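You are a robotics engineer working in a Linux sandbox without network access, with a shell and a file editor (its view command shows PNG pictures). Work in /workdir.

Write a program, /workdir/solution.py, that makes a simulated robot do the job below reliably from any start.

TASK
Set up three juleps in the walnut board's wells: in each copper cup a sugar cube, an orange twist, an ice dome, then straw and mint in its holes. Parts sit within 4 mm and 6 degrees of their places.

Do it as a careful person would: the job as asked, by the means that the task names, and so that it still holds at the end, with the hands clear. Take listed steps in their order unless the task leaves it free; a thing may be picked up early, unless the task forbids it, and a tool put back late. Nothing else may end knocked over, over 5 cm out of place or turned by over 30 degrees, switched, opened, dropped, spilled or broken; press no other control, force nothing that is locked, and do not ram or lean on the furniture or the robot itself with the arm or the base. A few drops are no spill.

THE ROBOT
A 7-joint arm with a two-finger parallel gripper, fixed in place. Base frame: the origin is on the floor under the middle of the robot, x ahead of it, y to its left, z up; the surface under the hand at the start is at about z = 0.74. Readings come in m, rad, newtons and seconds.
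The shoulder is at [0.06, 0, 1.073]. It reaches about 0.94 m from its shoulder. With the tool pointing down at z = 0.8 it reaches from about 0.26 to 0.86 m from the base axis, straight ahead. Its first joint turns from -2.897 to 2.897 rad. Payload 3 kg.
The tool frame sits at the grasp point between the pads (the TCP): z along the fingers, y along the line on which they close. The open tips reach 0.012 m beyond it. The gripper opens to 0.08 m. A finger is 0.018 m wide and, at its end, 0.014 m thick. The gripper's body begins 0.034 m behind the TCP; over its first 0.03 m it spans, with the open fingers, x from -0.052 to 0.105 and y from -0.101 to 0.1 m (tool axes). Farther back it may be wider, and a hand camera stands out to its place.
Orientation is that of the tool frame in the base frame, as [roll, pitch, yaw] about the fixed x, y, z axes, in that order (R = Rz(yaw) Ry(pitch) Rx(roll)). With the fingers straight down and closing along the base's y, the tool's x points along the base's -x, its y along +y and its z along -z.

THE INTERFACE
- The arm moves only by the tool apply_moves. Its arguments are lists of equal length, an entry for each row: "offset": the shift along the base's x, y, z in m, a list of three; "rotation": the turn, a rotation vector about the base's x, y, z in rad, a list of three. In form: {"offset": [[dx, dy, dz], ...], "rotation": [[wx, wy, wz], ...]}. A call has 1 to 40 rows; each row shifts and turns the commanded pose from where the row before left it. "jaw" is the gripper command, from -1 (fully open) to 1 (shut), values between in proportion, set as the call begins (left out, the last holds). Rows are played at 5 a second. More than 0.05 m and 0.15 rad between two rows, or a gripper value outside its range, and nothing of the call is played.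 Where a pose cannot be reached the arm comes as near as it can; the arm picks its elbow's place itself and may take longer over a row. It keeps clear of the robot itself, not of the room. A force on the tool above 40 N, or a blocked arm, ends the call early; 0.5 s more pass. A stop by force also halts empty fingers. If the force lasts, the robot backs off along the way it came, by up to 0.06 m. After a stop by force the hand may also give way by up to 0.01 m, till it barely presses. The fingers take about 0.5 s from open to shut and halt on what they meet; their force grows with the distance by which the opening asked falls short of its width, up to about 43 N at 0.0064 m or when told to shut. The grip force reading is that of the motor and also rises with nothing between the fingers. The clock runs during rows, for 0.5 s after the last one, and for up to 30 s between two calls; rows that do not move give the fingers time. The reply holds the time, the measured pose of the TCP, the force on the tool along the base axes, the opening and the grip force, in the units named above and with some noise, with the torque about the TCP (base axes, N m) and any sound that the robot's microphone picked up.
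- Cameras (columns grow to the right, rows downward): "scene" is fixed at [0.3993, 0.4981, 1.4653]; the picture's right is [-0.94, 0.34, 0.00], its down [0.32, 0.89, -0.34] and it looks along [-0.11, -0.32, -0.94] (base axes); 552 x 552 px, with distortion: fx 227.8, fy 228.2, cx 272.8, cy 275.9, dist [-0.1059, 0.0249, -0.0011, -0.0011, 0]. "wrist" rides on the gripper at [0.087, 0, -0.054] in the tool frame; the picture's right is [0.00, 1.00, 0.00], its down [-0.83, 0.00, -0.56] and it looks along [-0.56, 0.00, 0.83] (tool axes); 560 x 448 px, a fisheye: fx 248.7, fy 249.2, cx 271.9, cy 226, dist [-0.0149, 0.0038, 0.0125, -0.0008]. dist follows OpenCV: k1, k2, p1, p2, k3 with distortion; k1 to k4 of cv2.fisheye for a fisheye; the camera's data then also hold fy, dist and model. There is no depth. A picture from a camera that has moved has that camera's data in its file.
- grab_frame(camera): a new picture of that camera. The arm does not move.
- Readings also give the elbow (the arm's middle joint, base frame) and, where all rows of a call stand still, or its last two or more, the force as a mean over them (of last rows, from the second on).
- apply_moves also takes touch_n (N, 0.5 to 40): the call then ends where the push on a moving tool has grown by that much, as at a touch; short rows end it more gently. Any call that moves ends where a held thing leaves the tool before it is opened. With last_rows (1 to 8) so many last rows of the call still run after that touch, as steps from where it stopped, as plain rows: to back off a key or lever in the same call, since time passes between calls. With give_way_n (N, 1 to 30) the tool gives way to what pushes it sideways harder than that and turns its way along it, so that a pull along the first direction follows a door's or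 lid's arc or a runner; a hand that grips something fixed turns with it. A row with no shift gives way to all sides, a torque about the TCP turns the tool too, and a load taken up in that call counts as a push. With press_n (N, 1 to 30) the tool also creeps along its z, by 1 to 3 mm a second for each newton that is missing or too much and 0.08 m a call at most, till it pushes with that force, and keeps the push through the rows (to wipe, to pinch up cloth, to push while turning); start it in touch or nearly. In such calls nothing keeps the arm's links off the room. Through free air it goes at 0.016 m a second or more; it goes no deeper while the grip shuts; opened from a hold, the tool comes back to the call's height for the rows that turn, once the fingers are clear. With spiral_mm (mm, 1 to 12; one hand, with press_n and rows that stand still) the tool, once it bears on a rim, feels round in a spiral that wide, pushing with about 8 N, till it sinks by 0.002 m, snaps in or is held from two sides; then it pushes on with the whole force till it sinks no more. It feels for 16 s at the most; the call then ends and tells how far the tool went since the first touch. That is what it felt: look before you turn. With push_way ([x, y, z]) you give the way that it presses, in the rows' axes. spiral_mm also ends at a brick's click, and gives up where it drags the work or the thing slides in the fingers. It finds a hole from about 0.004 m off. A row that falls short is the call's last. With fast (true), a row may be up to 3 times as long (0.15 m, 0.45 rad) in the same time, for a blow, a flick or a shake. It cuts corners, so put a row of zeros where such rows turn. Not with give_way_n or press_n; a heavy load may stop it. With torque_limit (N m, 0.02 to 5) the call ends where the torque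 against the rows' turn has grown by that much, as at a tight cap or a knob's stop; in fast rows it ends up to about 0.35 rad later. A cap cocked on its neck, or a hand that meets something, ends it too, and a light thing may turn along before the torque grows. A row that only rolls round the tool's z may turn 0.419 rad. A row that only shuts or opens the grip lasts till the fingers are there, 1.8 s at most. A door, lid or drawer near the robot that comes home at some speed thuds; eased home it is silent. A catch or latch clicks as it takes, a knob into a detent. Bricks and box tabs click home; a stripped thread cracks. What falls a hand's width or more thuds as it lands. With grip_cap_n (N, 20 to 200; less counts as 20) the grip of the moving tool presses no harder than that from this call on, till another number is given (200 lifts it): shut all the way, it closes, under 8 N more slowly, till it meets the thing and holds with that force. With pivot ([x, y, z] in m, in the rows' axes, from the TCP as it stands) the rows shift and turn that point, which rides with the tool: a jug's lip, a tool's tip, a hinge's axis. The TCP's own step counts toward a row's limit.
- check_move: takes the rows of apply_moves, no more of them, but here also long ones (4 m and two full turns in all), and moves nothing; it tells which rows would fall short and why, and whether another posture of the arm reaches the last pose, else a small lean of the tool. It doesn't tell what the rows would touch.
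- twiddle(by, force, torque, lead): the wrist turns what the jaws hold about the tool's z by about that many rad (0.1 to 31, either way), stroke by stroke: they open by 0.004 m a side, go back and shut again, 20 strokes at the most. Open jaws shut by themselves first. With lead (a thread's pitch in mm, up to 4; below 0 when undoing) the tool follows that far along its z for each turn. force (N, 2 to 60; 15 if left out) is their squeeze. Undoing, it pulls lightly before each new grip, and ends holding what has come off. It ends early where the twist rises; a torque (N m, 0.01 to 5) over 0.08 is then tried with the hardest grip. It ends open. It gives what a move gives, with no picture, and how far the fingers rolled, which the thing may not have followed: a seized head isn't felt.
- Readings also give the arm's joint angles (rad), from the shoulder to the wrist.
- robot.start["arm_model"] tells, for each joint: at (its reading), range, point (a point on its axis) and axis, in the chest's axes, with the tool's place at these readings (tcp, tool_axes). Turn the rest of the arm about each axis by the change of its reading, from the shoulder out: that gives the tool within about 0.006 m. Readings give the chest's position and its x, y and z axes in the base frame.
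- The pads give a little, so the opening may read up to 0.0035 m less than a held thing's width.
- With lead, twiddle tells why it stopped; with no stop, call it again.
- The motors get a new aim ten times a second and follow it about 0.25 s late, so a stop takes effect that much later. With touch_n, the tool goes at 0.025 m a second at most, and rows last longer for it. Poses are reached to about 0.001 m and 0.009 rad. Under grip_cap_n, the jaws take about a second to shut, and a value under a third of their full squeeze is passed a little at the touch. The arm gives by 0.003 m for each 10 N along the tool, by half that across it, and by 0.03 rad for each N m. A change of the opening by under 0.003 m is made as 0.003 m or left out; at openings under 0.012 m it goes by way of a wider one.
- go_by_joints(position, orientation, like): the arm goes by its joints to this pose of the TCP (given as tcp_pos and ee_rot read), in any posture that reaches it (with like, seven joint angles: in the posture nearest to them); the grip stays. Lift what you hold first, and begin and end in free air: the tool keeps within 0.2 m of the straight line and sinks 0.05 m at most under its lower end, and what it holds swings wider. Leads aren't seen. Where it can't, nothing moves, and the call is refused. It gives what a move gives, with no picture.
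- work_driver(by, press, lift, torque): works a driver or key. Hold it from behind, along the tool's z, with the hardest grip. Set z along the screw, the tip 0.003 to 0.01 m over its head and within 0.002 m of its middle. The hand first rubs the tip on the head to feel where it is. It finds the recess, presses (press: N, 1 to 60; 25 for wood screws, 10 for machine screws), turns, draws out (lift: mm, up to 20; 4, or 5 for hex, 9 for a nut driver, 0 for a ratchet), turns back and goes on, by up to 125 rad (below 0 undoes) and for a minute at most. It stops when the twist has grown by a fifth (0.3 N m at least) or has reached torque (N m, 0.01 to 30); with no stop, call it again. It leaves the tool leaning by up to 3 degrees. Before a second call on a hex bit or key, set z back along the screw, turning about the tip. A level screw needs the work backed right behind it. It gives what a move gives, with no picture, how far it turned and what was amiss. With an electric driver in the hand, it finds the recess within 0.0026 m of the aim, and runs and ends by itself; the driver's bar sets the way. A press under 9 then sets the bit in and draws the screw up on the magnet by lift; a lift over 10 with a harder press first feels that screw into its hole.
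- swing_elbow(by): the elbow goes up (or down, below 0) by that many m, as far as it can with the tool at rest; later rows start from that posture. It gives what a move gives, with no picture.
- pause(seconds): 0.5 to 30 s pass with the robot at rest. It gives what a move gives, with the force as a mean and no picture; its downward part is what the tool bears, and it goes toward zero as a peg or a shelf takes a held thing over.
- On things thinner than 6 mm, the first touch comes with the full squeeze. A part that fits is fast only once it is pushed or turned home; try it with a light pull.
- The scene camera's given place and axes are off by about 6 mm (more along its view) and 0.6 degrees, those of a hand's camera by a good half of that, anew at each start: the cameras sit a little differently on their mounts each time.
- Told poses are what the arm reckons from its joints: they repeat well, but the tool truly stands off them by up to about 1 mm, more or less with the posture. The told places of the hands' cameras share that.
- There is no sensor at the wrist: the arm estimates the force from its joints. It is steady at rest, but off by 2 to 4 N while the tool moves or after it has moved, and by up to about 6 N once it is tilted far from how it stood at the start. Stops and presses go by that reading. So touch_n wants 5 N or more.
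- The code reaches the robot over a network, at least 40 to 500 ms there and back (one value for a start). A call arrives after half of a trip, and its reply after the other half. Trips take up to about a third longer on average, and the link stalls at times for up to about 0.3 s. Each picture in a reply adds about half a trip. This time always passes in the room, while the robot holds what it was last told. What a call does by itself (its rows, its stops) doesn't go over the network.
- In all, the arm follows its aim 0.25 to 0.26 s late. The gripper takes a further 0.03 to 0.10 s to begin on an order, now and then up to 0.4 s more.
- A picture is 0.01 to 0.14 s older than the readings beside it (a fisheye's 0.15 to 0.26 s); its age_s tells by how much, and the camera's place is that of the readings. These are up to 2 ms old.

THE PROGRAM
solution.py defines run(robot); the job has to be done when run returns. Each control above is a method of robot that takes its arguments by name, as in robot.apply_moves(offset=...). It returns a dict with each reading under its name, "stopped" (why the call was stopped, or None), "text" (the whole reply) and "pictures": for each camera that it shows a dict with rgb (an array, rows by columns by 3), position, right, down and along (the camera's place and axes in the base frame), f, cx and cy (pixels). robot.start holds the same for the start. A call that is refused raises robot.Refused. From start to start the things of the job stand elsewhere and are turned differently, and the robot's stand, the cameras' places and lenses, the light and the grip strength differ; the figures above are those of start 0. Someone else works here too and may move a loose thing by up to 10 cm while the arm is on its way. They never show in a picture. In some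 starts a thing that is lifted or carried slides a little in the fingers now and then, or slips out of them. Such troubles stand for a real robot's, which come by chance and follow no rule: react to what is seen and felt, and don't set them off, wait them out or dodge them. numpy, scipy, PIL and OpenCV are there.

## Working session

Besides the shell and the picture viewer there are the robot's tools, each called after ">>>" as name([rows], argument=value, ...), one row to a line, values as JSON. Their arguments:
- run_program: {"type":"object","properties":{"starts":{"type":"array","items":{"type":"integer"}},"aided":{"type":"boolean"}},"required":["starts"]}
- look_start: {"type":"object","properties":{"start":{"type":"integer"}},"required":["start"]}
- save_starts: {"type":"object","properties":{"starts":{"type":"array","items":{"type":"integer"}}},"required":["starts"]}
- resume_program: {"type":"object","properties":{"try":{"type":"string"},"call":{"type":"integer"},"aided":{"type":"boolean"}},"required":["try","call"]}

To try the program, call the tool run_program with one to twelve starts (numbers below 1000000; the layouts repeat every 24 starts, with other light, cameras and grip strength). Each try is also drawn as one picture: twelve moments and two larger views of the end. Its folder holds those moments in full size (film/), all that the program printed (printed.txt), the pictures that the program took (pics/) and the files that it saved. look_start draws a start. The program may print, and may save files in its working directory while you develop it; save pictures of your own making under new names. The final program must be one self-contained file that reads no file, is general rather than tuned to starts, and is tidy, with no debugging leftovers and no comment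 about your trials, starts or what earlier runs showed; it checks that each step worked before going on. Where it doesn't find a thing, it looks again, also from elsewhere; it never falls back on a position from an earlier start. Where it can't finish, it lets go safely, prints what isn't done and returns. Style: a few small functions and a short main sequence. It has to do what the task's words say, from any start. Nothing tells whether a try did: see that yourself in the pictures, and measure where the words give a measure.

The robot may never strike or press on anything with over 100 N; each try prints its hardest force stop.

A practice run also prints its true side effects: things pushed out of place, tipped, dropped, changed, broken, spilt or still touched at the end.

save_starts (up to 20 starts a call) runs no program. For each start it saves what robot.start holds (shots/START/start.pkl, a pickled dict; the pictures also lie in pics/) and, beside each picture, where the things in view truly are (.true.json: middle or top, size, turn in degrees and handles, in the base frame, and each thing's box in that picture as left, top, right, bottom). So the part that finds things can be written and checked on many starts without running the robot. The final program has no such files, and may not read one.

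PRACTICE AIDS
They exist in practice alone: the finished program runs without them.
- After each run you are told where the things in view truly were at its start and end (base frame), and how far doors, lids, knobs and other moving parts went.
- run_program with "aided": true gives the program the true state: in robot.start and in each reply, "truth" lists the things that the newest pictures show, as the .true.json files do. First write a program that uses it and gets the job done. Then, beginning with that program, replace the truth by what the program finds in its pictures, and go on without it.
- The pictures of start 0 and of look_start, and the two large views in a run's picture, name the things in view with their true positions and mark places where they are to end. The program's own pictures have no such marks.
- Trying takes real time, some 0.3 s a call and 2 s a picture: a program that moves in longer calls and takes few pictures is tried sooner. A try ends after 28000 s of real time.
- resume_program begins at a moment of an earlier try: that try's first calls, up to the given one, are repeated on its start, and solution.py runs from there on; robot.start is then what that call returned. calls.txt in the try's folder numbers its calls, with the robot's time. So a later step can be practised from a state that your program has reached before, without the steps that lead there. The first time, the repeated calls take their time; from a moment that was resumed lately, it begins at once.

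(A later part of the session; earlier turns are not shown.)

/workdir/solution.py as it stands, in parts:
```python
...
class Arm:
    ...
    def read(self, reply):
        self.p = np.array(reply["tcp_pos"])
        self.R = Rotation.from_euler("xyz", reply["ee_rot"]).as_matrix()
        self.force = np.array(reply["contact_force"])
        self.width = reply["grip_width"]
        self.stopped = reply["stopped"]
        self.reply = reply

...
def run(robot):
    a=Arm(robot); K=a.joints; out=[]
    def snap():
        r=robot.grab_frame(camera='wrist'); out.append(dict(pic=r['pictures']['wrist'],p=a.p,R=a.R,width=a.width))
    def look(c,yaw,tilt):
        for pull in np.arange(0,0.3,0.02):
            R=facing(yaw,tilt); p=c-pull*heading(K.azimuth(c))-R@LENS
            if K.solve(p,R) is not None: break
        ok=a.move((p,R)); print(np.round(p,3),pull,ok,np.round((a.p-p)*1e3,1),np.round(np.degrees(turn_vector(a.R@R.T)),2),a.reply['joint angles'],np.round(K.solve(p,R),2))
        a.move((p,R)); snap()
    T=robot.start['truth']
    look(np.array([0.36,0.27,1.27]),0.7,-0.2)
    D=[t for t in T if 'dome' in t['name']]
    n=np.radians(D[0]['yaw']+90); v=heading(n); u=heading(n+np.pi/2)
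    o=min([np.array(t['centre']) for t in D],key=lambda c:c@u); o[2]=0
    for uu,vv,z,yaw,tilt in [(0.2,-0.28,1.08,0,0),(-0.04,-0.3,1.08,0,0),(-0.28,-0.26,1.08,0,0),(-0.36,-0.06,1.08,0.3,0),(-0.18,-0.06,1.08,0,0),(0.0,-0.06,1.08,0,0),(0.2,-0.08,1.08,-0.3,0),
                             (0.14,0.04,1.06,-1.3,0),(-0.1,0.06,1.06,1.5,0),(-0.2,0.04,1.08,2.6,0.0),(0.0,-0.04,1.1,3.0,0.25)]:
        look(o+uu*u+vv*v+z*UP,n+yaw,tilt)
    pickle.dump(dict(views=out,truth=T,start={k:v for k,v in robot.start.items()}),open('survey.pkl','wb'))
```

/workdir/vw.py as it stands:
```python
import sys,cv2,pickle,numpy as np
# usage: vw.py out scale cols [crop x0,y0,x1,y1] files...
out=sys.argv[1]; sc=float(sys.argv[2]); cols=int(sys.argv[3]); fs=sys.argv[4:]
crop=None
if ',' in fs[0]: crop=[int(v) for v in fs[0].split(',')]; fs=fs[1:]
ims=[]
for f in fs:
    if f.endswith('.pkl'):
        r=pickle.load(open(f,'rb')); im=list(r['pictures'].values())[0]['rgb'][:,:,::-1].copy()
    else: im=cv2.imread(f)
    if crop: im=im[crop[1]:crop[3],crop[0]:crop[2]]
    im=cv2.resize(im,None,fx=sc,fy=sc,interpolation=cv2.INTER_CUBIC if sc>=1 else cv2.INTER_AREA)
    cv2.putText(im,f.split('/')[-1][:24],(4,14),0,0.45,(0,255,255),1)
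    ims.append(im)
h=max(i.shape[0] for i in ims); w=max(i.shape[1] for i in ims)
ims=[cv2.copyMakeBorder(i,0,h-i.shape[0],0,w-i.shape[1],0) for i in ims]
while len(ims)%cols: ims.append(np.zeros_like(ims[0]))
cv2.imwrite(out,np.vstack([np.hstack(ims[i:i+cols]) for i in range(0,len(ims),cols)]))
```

>>> run_program(starts=[24,28,30], aided=true)

```text
start 24: the program ran to its end; ended at 48 s after 36 calls; force stops 0; side effects: none; picture: runs/008_start24/film.png
truly, at the start (base frame, m): walnut serving board middle [0.359, 0.505, 0.751], turned -45.0 degrees; copper julep cup middle [0.257, 0.393, 0.787], turned 1.0 degrees; white sugar cube middle [0.515, 0.318, 0.751], turned -47.0 degrees; orange twist middle [0.546, 0.284, 0.751], turned -53.0 degrees; crushed ice dome middle [0.389, 0.632, 0.784], turned -44.0 degrees; black paper straw middle [0.626, 0.495, 0.808], turned -40.0 degrees; mint stalk middle [0.386, 0.177, 0.749], turned 53.0 degrees; copper julep cup middle [0.07, 0.505, 0.787], turned -133.0 degrees; white sugar cube middle [0.549, 0.35, 0.751], turned -40.0 degrees; orange twist middle [0.581, 0.316, 0.751], turned -47.0 degrees; crushed ice dome middle [0.452, 0.571, 0.784], turned -44.0 degrees; black paper straw middle [0.664, 0.463, 0.808], turned -40.0 degrees; mint stalk middle [0.751, 0.5, 0.749], turned -64.0 degrees; copper julep cup middle [0.338, 0.747, 0.787], turned -44.0 degrees; white sugar cube middle [0.584, 0.382, 0.751], turned -33.0 degrees; orange twist middle [0.615, 0.348, 0.751], turned -41.0 degrees
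truly, at the end (base frame, m): walnut serving board middle [0.359, 0.505, 0.751], turned -45.0 degrees; copper julep cup middle [0.257, 0.393, 0.787], turned 1.0 degrees; white sugar cube middle [0.515, 0.318, 0.751], turned -47.0 degrees; orange twist middle [0.546, 0.284, 0.751], turned -53.0 degrees; crushed ice dome middle [0.389, 0.632, 0.784], turned -44.0 degrees; black paper straw middle [0.626, 0.495, 0.808], turned -40.0 degrees; mint stalk middle [0.386, 0.177, 0.749], turned 53.0 degrees; copper julep cup middle [0.07, 0.505, 0.787], turned -133.0 degrees; white sugar cube middle [0.549, 0.35, 0.751], turned -40.0 degrees; orange twist middle [0.581, 0.316, 0.751], turned -47.0 degrees; crushed ice dome middle [0.452, 0.571, 0.784], turned -44.0 degrees; black paper straw middle [0.664, 0.463, 0.808], turned -40.0 degrees; mint stalk middle [0.751, 0.5, 0.749], turned -64.0 degrees; copper julep cup middle [0.338, 0.747, 0.787], turned -44.0 degrees; white sugar cube middle [0.584, 0.382, 0.751], turned -33.0 degrees; orange twist middle [0.615, 0.348, 0.751], turned -41.0 degrees
[0.417 0.318 1.2  ] 0.0 True [ 0.3 -0.6 -0.1] [0.11 0.01 0.07] [0.904, -0.133, -0.168, 1.855, -0.012, 1.616, 0.04] [ 0.73 -0.13  0.    1.85  0.    1.62  0.03]
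[0.174 0.571 1.026] 0.0 True [0.8 0.  0.3] [-0.06 -0.07 -0.07] [1.171, 0.15, 0.209, 2.0, -0.038, 0.995, 0.597] [ 1.37  0.15 -0.    2.   -0.    0.99  0.57]
[0.333 0.39  1.026] 0.0 True [-0.3 -0.6  0.2] [ 0.06  0.07 -0.01] [1.035, -0.161, -0.073, 2.377, -0.012, 0.925, 0.168] [ 0.96 -0.16 -0.    2.37 -0.    0.93  0.16]
[0.533 0.252 1.026] 0.0 True [ 0.2 -0.6 -0.3] [ 0.02  0.02 -0.07] [0.789, 0.016, -0.302, 2.173, 0.005, 0.955, -0.318] [ 0.49  0.01 -0.    2.17 -0.    0.95 -0.31]
[0.709 0.355 1.026] 0.0 True [ 0.3 -0.3 -0.1] [-0.04 -0.08  0.1 ] [0.667, 0.682, -0.248, 1.206, 0.161, 1.272, -0.679] [ 0.5   0.67 -0.    1.21 -0.    1.26 -0.6 ]
[0.6   0.465 1.026] 0.0 True [ 0.1 -0.7  0.2] [-0.06 -0.07 -0.13] [0.894, 0.569, -0.244, 1.388, 0.14, 1.201, -0.164] [ 0.71  0.56 -0.    1.39 -0.    1.2  -0.09]
[0.471 0.59  1.026] 0.0 True [0.4 0.1 0.1] [-0.23 -0.07 -0.19] [1.115, 0.593, -0.208, 1.344, 0.12, 1.218, 0.101] [ 0.96  0.58 -0.    1.35 -0.    1.21  0.16]
[0.329 0.694 1.026] 0.0 True [-0.7 -0.3 -0.2] [-0.13 -0.2  -0.3 ] [1.319, 0.696, -0.178, 1.171, 0.115, 1.283, 0.653] [ 1.2   0.69 -0.    1.17 -0.    1.28  0.7 ]
[0.456 0.656 1.006] 0.0 True [-0.6  0.4 -0.3] [-0.13  0.2  -0.31] [1.234, 0.841, -0.363, 1.009, 0.278, 1.339, 1.421] [ 1.03  0.81 -0.    1.02  0.    1.31  1.53]
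[0.507 0.609 1.006] 0.0 True [-0.8  0.2  0. ] [-0.07 -0.18  0.16] [0.901, 0.752, 0.063, 1.119, -0.049, 1.271, -1.346] [ 0.94  0.75 -0.    1.11 -0.    1.27 -1.36]
[0.54  0.438 1.026] 0.0 True [-1.4  0.6  0. ] [ 0.37 -0.14 -0.07] [0.592, 0.344, 0.169, 1.728, -0.061, 1.07, -2.62] [ 0.74  0.34 -0.    1.72  0.    1.07 -2.66]
[0.347 0.482 1.069] 0.0 True [-0.2 -0.3  0.1] [ 0.11 -0.2  -0.29] [0.679, 0.19, 0.353, 1.805, 0.024, 1.388, -2.772] [ 0.99  0.18  0.02  1.8   0.08  1.39 -2.82]

start 28: the program ran to its end; ended at 39 s after 36 calls; force stops 0; side effects: none; picture: runs/008_start28/film.png
truly, at the start (base frame, m): walnut serving board middle [0.136, 0.569, 0.751], turned -131.0 degrees; copper julep cup middle [0.076, 0.782, 0.787], turned -175.0 degrees; white sugar cube middle [0.261, 0.444, 0.751], turned -32.0 degrees; orange twist middle [0.3, 0.419, 0.751], turned -38.0 degrees; crushed ice dome middle [0.252, 0.78, 0.784], turned -45.0 degrees; black paper straw middle [0.498, 0.664, 0.808], turned -54.0 degrees; mint stalk middle [0.402, 0.443, 0.749], turned 150.0 degrees; copper julep cup middle [-0.044, 0.709, 0.787], turned -87.0 degrees; white sugar cube middle [0.287, 0.483, 0.751], turned -25.0 degrees; orange twist middle [0.325, 0.459, 0.751], turned -32.0 degrees; crushed ice dome middle [0.315, 0.718, 0.784], turned -45.0 degrees; black paper straw middle [0.528, 0.623, 0.808], turned -54.0 degrees; mint stalk middle [0.468, 0.583, 0.78], turned -175.0 degrees; copper julep cup middle [0.187, 0.844, 0.787], turned 48.0 degrees; white sugar cube middle [0.312, 0.523, 0.751], turned -18.0 degrees; orange twist middle [0.351, 0.498, 0.751], turned -26.0 degrees
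truly, at the end (base frame, m): walnut serving board middle [0.136, 0.569, 0.751], turned -131.0 degrees; copper julep cup middle [0.076, 0.782, 0.787], turned -175.0 degrees; white sugar cube middle [0.261, 0.444, 0.751], turned -32.0 degrees; orange twist middle [0.3, 0.419, 0.751], turned -38.0 degrees; crushed ice dome middle [0.252, 0.78, 0.784], turned -45.0 degrees; black paper straw middle [0.498, 0.664, 0.808], turned -54.0 degrees; mint stalk middle [0.402, 0.443, 0.749], turned 150.0 degrees; copper julep cup middle [-0.044, 0.709, 0.787], turned -87.0 degrees; white sugar cube middle [0.287, 0.483, 0.751], turned -25.0 degrees; orange twist middle [0.325, 0.459, 0.751], turned -32.0 degrees; crushed ice dome middle [0.315, 0.718, 0.784], turned -45.0 degrees; black paper straw middle [0.528, 0.623, 0.808], turned -54.0 degrees; mint stalk middle [0.468, 0.583, 0.78], turned -175.0 degrees; copper julep cup middle [0.187, 0.844, 0.787], turned 48.0 degrees; white sugar cube middle [0.312, 0.523, 0.751], turned -18.0 degrees; orange twist middle [0.351, 0.498, 0.751], turned -26.0 degrees
[0.417 0.318 1.2  ] 0.0 True [-0.4 -0.2 -0.1] [ 0.09 -0.15 -0.02] [0.721, -0.133, 0.005, 1.859, 0.005, 1.614, 0.024] [ 0.72 -0.13  0.    1.85  0.01  1.62  0.02]
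[0.037 0.723 1.026] 0.0 True [-0.  -0.5 -0.5] [-0.02  0.15  0.13] [1.339, 0.627, 0.367, 1.321, -0.222, 1.234, 0.929] [1.6  0.6  0.   1.32 0.   1.22 0.82]
[0.193 0.539 1.026] 0.0 True [-0.1 -0.5 -0.2] [0.1  0.27 0.07] [0.995, 0.07, 0.337, 2.108, -0.021, 0.965, 0.557] [1.33 0.07 0.   2.11 0.   0.97 0.54]
[0.391 0.398 1.026] 0.0 True [ 0.1 -1.  -0.1] [0.02 0.35 0.13] [0.749, -0.038, 0.126, 2.238, 0.012, 0.946, 0.079] [ 0.88 -0.04  0.    2.24  0.    0.94  0.09]
[0.568 0.498 1.026] 0.0 True [-0.1 -0.7  0.3] [-0.24  0.16  0.18] [0.721, 0.555, 0.073, 1.395, -0.044, 1.199, -0.291] [ 0.78  0.55  0.    1.4   0.    1.19 -0.31]
[0.461 0.61  1.026] 0.0 True [ 0.1 -0.4  0.1] [-0.35 -0.02  0.01] [0.934, 0.63, 0.08, 1.272, -0.054, 1.244, 0.23] [0.99 0.63 0.   1.28 0.   1.24 0.2 ]
[0.334 0.737 1.026] 0.0 True [-0.3 -0.6  0.5] [-0.23 -0.06  0.07] [1.175, 1.0, 0.112, 0.635, -0.096, 1.513, 0.452] [1.21 0.98 0.   0.67 0.   1.49 0.43]
[0.188 0.764 1.026] 0.08 True [ 0.3 -0.5  0. ] [-0.05 -0.35 -0.1 ] [1.354, 0.864, 0.099, 0.878, -0.082, 1.403, 0.949] [1.4  0.86 0.   0.88 0.   1.4  0.92]
[0.307 0.744 1.006] 0.06 True [ 0.3 -0.8 -0.3] [-0.18  0.1  -0.11] [1.272, 0.937, -0.051, 0.796, 0.042, 1.412, 1.752] [ 1.25  0.93  0.    0.8  -0.    1.41  1.76]
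[0.352 0.72  1.006] 0.04 True [ 0.7 -0.5 -0.7] [ 0.02 -0.02  0.07] [1.012, 0.906, 0.339, 0.892, -0.269, 1.381, -1.009] [ 1.19  0.88  0.    0.9  -0.    1.36 -1.1 ]
[0.4   0.584 1.026] 0.0 True [ 0.8 -0.8 -0.7] [ 0.12 -0.09  0.24] [0.616, 0.476, 0.515, 1.593, -0.253, 1.136, -2.199] [ 1.04  0.43  0.    1.6  -0.    1.12 -2.34]
[0.209 0.631 1.069] 0.0 True [ 0.9 -0.6  0.6] [ 0.03  0.02 -0.11] [0.764, 0.538, 0.696, 1.426, -0.162, 1.473, -2.335] [ 1.26  0.45  0.04  1.43  0.14  1.47 -2.51]

start 30: the program ran to its end; ended at 42 s after 36 calls; force stops 0; side effects: none; picture: runs/008_start30/film.png
truly, at the start (base frame, m): walnut serving board middle [0.435, 0.186, 0.751], turned -178.0 degrees; copper julep cup middle [0.425, 0.311, 0.787], turned 74.0 degrees; white sugar cube middle [0.528, 0.044, 0.751], turned -86.0 degrees; orange twist middle [0.532, -0.002, 0.751], turned -92.0 degrees; crushed ice dome middle [0.665, 0.323, 0.784], turned -93.0 degrees; black paper straw middle [0.741, 0.036, 0.808], turned -88.0 degrees; mint stalk middle [0.468, 0.052, 0.749], turned -3.0 degrees; copper julep cup middle [0.758, 0.155, 0.787], turned 89.0 degrees; white sugar cube middle [0.575, 0.047, 0.751], turned -79.0 degrees; orange twist middle [0.579, 0.001, 0.751], turned -86.0 degrees; crushed ice dome middle [0.661, 0.235, 0.784], turned -93.0 degrees; black paper straw middle [0.742, -0.014, 0.808], turned -88.0 degrees; mint stalk middle [0.864, -0.061, 0.8], turned -89.0 degrees; copper julep cup middle [0.758, 0.419, 0.787], turned -169.0 degrees; white sugar cube middle [0.622, 0.051, 0.751], turned -72.0 degrees; orange twist middle [0.625, 0.005, 0.751], turned -80.0 degrees
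truly, at the end (base frame, m): walnut serving board middle [0.435, 0.186, 0.751], turned -178.0 degrees; copper julep cup middle [0.425, 0.311, 0.787], turned 74.0 degrees; white sugar cube middle [0.528, 0.044, 0.751], turned -86.0 degrees; orange twist middle [0.532, -0.002, 0.751], turned -92.0 degrees; crushed ice dome middle [0.665, 0.323, 0.784], turned -93.0 degrees; mint stalk middle [0.468, 0.052, 0.749], turned -3.0 degrees; white sugar cube middle [0.575, 0.047, 0.751], turned -79.0 degrees; orange twist middle [0.579, 0.001, 0.751], turned -86.0 degrees; crushed ice dome middle [0.661, 0.235, 0.784], turned -93.0 degrees; copper julep cup middle [0.758, 0.419, 0.787], turned -169.0 degrees; white sugar cube middle [0.622, 0.051, 0.751], turned -72.0 degrees; orange twist middle [0.625, 0.005, 0.751], turned -80.0 degrees; crushed ice dome middle [0.657, 0.147, 0.784], turned -93.0 degrees; ice pan middle [0.661, 0.235, 0.745], turned -93.0 degrees; green bitters bottle middle [0.53, 0.485, 0.792], turned -90.0 degrees; orange bitters bottle middle [0.66, 0.485, 0.792], turned -90.0 degrees
[0.417 0.318 1.2  ] 0.0 True [-0.2 -0.1  0.8] [-0.2  -0.17  0.03] [0.363, -0.138, 0.339, 1.852, 0.04, 1.621, -0.009] [ 0.72 -0.13  0.    1.85  0.01  1.62  0.02]
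[0.479 0.445 1.026] 0.0 True [-0.1  0.2  0.6] [ 0.03 -0.   -0.01] [0.454, 0.246, 0.389, 1.885, -0.108, 1.031, 0.939] [0.82 0.23 0.   1.89 0.   1.02 0.87]
[0.446 0.206 1.026] 0.0 True [-0.3 -0.2  0.1] [ 0.21 -0.01  0.22] [0.271, -0.283, 0.213, 2.496, 0.079, 0.922, 0.476] [ 0.49 -0.27  0.    2.49  0.    0.92  0.54]
[ 0.474 -0.036  1.026] 0.0 True [-0.7 -0.7  0.4] [0.21 0.1  0.27] [0.037, -0.349, -0.124, 2.56, -0.047, 0.929, -0.003] [-0.09 -0.34  0.    2.56  0.    0.93 -0.03]
[ 0.667 -0.1    1.026] 0.0 True [0.5 0.3 0.7] [0.28 0.19 0.23] [0.003, 0.246, -0.18, 1.866, 0.054, 1.038, -0.45] [-0.16  0.24  0.    1.87  0.    1.03 -0.41]
[0.679 0.054 1.026] 0.0 True [-0.6  0.4  0.7] [-0.2   0.13 -0.07] [0.19, 0.258, -0.11, 1.847, 0.028, 1.04, 0.122] [0.09 0.26 0.   1.85 0.   1.04 0.14]
[0.688 0.234 1.026] 0.0 True [0.6 0.7 0.9] [-0.21  0.01  0.1 ] [0.365, 0.412, -0.009, 1.614, 0.002, 1.117, 0.407] [0.36 0.41 0.   1.62 0.   1.11 0.41]
[0.673 0.409 1.026] 0.0 True [ 0.6  0.  -0.1] [-0.35  0.13 -0.13] [0.583, 0.663, 0.007, 1.215, -0.01, 1.269, 0.948] [0.59 0.66 0.   1.23 0.   1.26 0.94]
[0.727 0.288 1.006] 0.0 True [0.8 1.  0.8] [ 0.15  0.13 -0.3 ] [0.536, 0.637, -0.178, 1.321, 0.119, 1.196, 1.707] [0.41 0.62 0.   1.33 0.   1.18 1.76]
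[0.726 0.218 1.006] 0.0 True [1.1 0.2 0.7] [-0.17 -0.01  0.17] [0.157, 0.545, 0.204, 1.473, -0.119, 1.138, -1.068] [ 0.32  0.53  0.    1.48 -0.    1.13 -1.13]
[0.618 0.082 1.026] 0.0 True [ 0.5 -0.4  0.6] [-0.08  0.05  0.23] [-0.15, 0.101, 0.302, 2.066, -0.037, 0.981, -2.381] [ 0.15  0.09 -0.    2.07 -0.    0.98 -2.4 ]
[0.525 0.256 1.069] 0.0 True [0.7 1.  0.9] [-0.33 -0.05  0.02] [0.005, 0.08, 0.461, 1.951, 0.115, 1.319, -2.519] [ 0.41  0.07  0.05  1.96  0.15  1.32 -2.55]
```

```bash
cd /workdir; ls runs; cat runs/*start28/printed.txt;  python3 vw.py v/a.png 0.8 4 $(ls runs/*start28/pics/*wrist.png | tail -12)
```

```text
003_start12
004_start17
005_start17
006_start22
007_start11
008_start24
008_start28
008_start30
[0.417 0.318 1.2  ] 0.0 True [-0.4 -0.2 -0.1] [ 0.09 -0.15 -0.02] [0.721, -0.133, 0.005, 1.859, 0.005, 1.614, 0.024] [ 0.72 -0.13  0.    1.85  0.01  1.62  0.02]
[0.037 0.723 1.026] 0.0 True [-0.  -0.5 -0.5] [-0.02  0.15  0.13] [1.339, 0.627, 0.367, 1.321, -0.222, 1.234, 0.929] [1.6  0.6  0.   1.32 0.   1.22 0.82]
[0.193 0.539 1.026] 0.0 True [-0.1 -0.5 -0.2] [0.1  0.27 0.07] [0.995, 0.07, 0.337, 2.108, -0.021, 0.965, 0.557] [1.33 0.07 0.   2.11 0.   0.97 0.54]
[0.391 0.398 1.026] 0.0 True [ 0.1 -1.  -0.1] [0.02 0.35 0.13] [0.749, -0.038, 0.126, 2.238, 0.012, 0.946, 0.079] [ 0.88 -0.04  0.    2.24  0.    0.94  0.09]
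[0.568 0.498 1.026] 0.0 True [-0.1 -0.7  0.3] [-0.24  0.16  0.18] [0.721, 0.555, 0.073, 1.395, -0.044, 1.199, -0.291] [ 0.78  0.55  0.    1.4   0.    1.19 -0.31]
[0.461 0.61  1.026] 0.0 True [ 0.1 -0.4  0.1] [-0.35 -0.02  0.01] [0.934, 0.63, 0.08, 1.272, -0.054, 1.244, 0.23] [0.99 0.63 0.   1.28 0.   1.24 0.2 ]
[0.334 0.737 1.026] 0.0 True [-0.3 -0.6  0.5] [-0.23 -0.06  0.07] [1.175, 1.0, 0.112, 0.635, -0.096, 1.513, 0.452] [1.21 0.98 0.   0.67 0.   1.49 0.43]
[0.188 0.764 1.026] 0.08 True [ 0.3 -0.5  0. ] [-0.05 -0.35 -0.1 ] [1.354, 0.864, 0.099, 0.878, -0.082, 1.403, 0.949] [1.4  0.86 0.   0.88 0.   1.4  0.92]
[0.307 0.744 1.006] 0.06 True [ 0.3 -0.8 -0.3] [-0.18  0.1  -0.11] [1.272, 0.937, -0.051, 0.796, 0.042, 1.412, 1.752] [ 1.25  0.93  0.    0.8  -0.    1.41  1.76]
[0.352 0.72  1.006] 0.04 True [ 0.7 -0.5 -0.7] [ 0.02 -0.02  0.07] [1.012, 0.906, 0.339, 0.892, -0.269, 1.381, -1.009] [ 1.19  0.88  0.    0.9  -0.    1.36 -1.1 ]
[0.4   0.584 1.026] 0.0 True [ 0.8 -0.8 -0.7] [ 0.12 -0.09  0.24] [0.616, 0.476, 0.515, 1.593, -0.253, 1.136, -2.199] [ 1.04  0.43  0.    1.6  -0.    1.12 -2.34]
[0.209 0.631 1.069] 0.0 True [ 0.9 -0.6  0.6] [ 0.03  0.02 -0.11] [0.764, 0.538, 0.696, 1.426, -0.162, 1.473, -2.335] [ 1.26  0.45  0.04  1.43  0.14  1.47 -2.51]
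```

View /workdir/v/a.png

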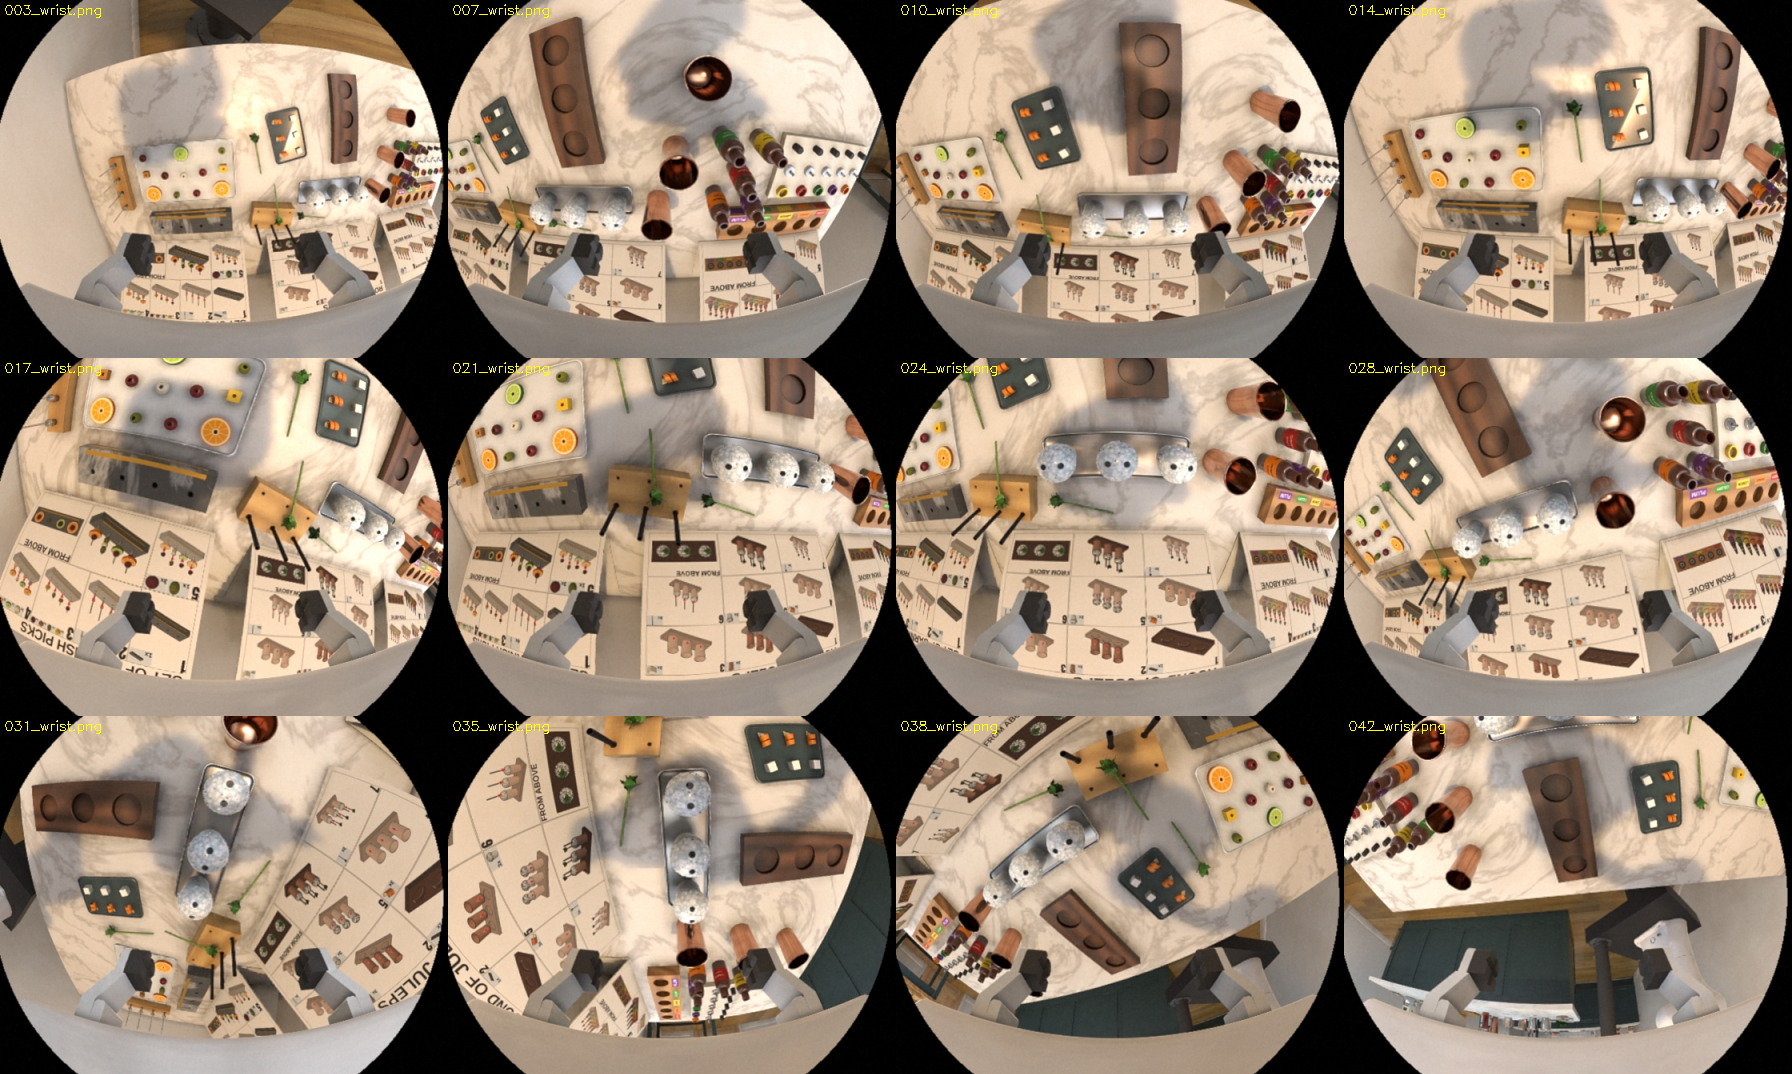

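```bash
cd /workdir; python3 - <<'EOF'
s=open('solution.py').read()
import re
s=re.sub(r"; print\(np.round\(p,3\).*","",s)
s=s.replace("[(0.2,-0.28,1.08,0,0),(-0.04,-0.3,1.08,0,0),(-0.28,-0.26,1.08,0,0)","[(0.2,-0.24,1.08,0,-0.25),(-0.04,-0.26,1.08,0,-0.25),(-0.28,-0.24,1.08,0,-0.25)")
s=s.replace("(0.14,0.04,1.06,-1.3,0),(-0.1,0.06,1.06,1.5,0),(-0.2,0.04,1.08,2.6,0.0),(0.0,-0.04,1.1,3.0,0.25)]","(0.12,0.0,1.07,-1.3,-0.3),(-0.1,0.04,1.06,1.5,0.1),(-0.2,0.06,1.08,2.6,-0.3),(0.04,0.06,1.08,3.0,-0.3)]")
open('solution.py','w').write(s)
EOF
```

```text
(no output)
```

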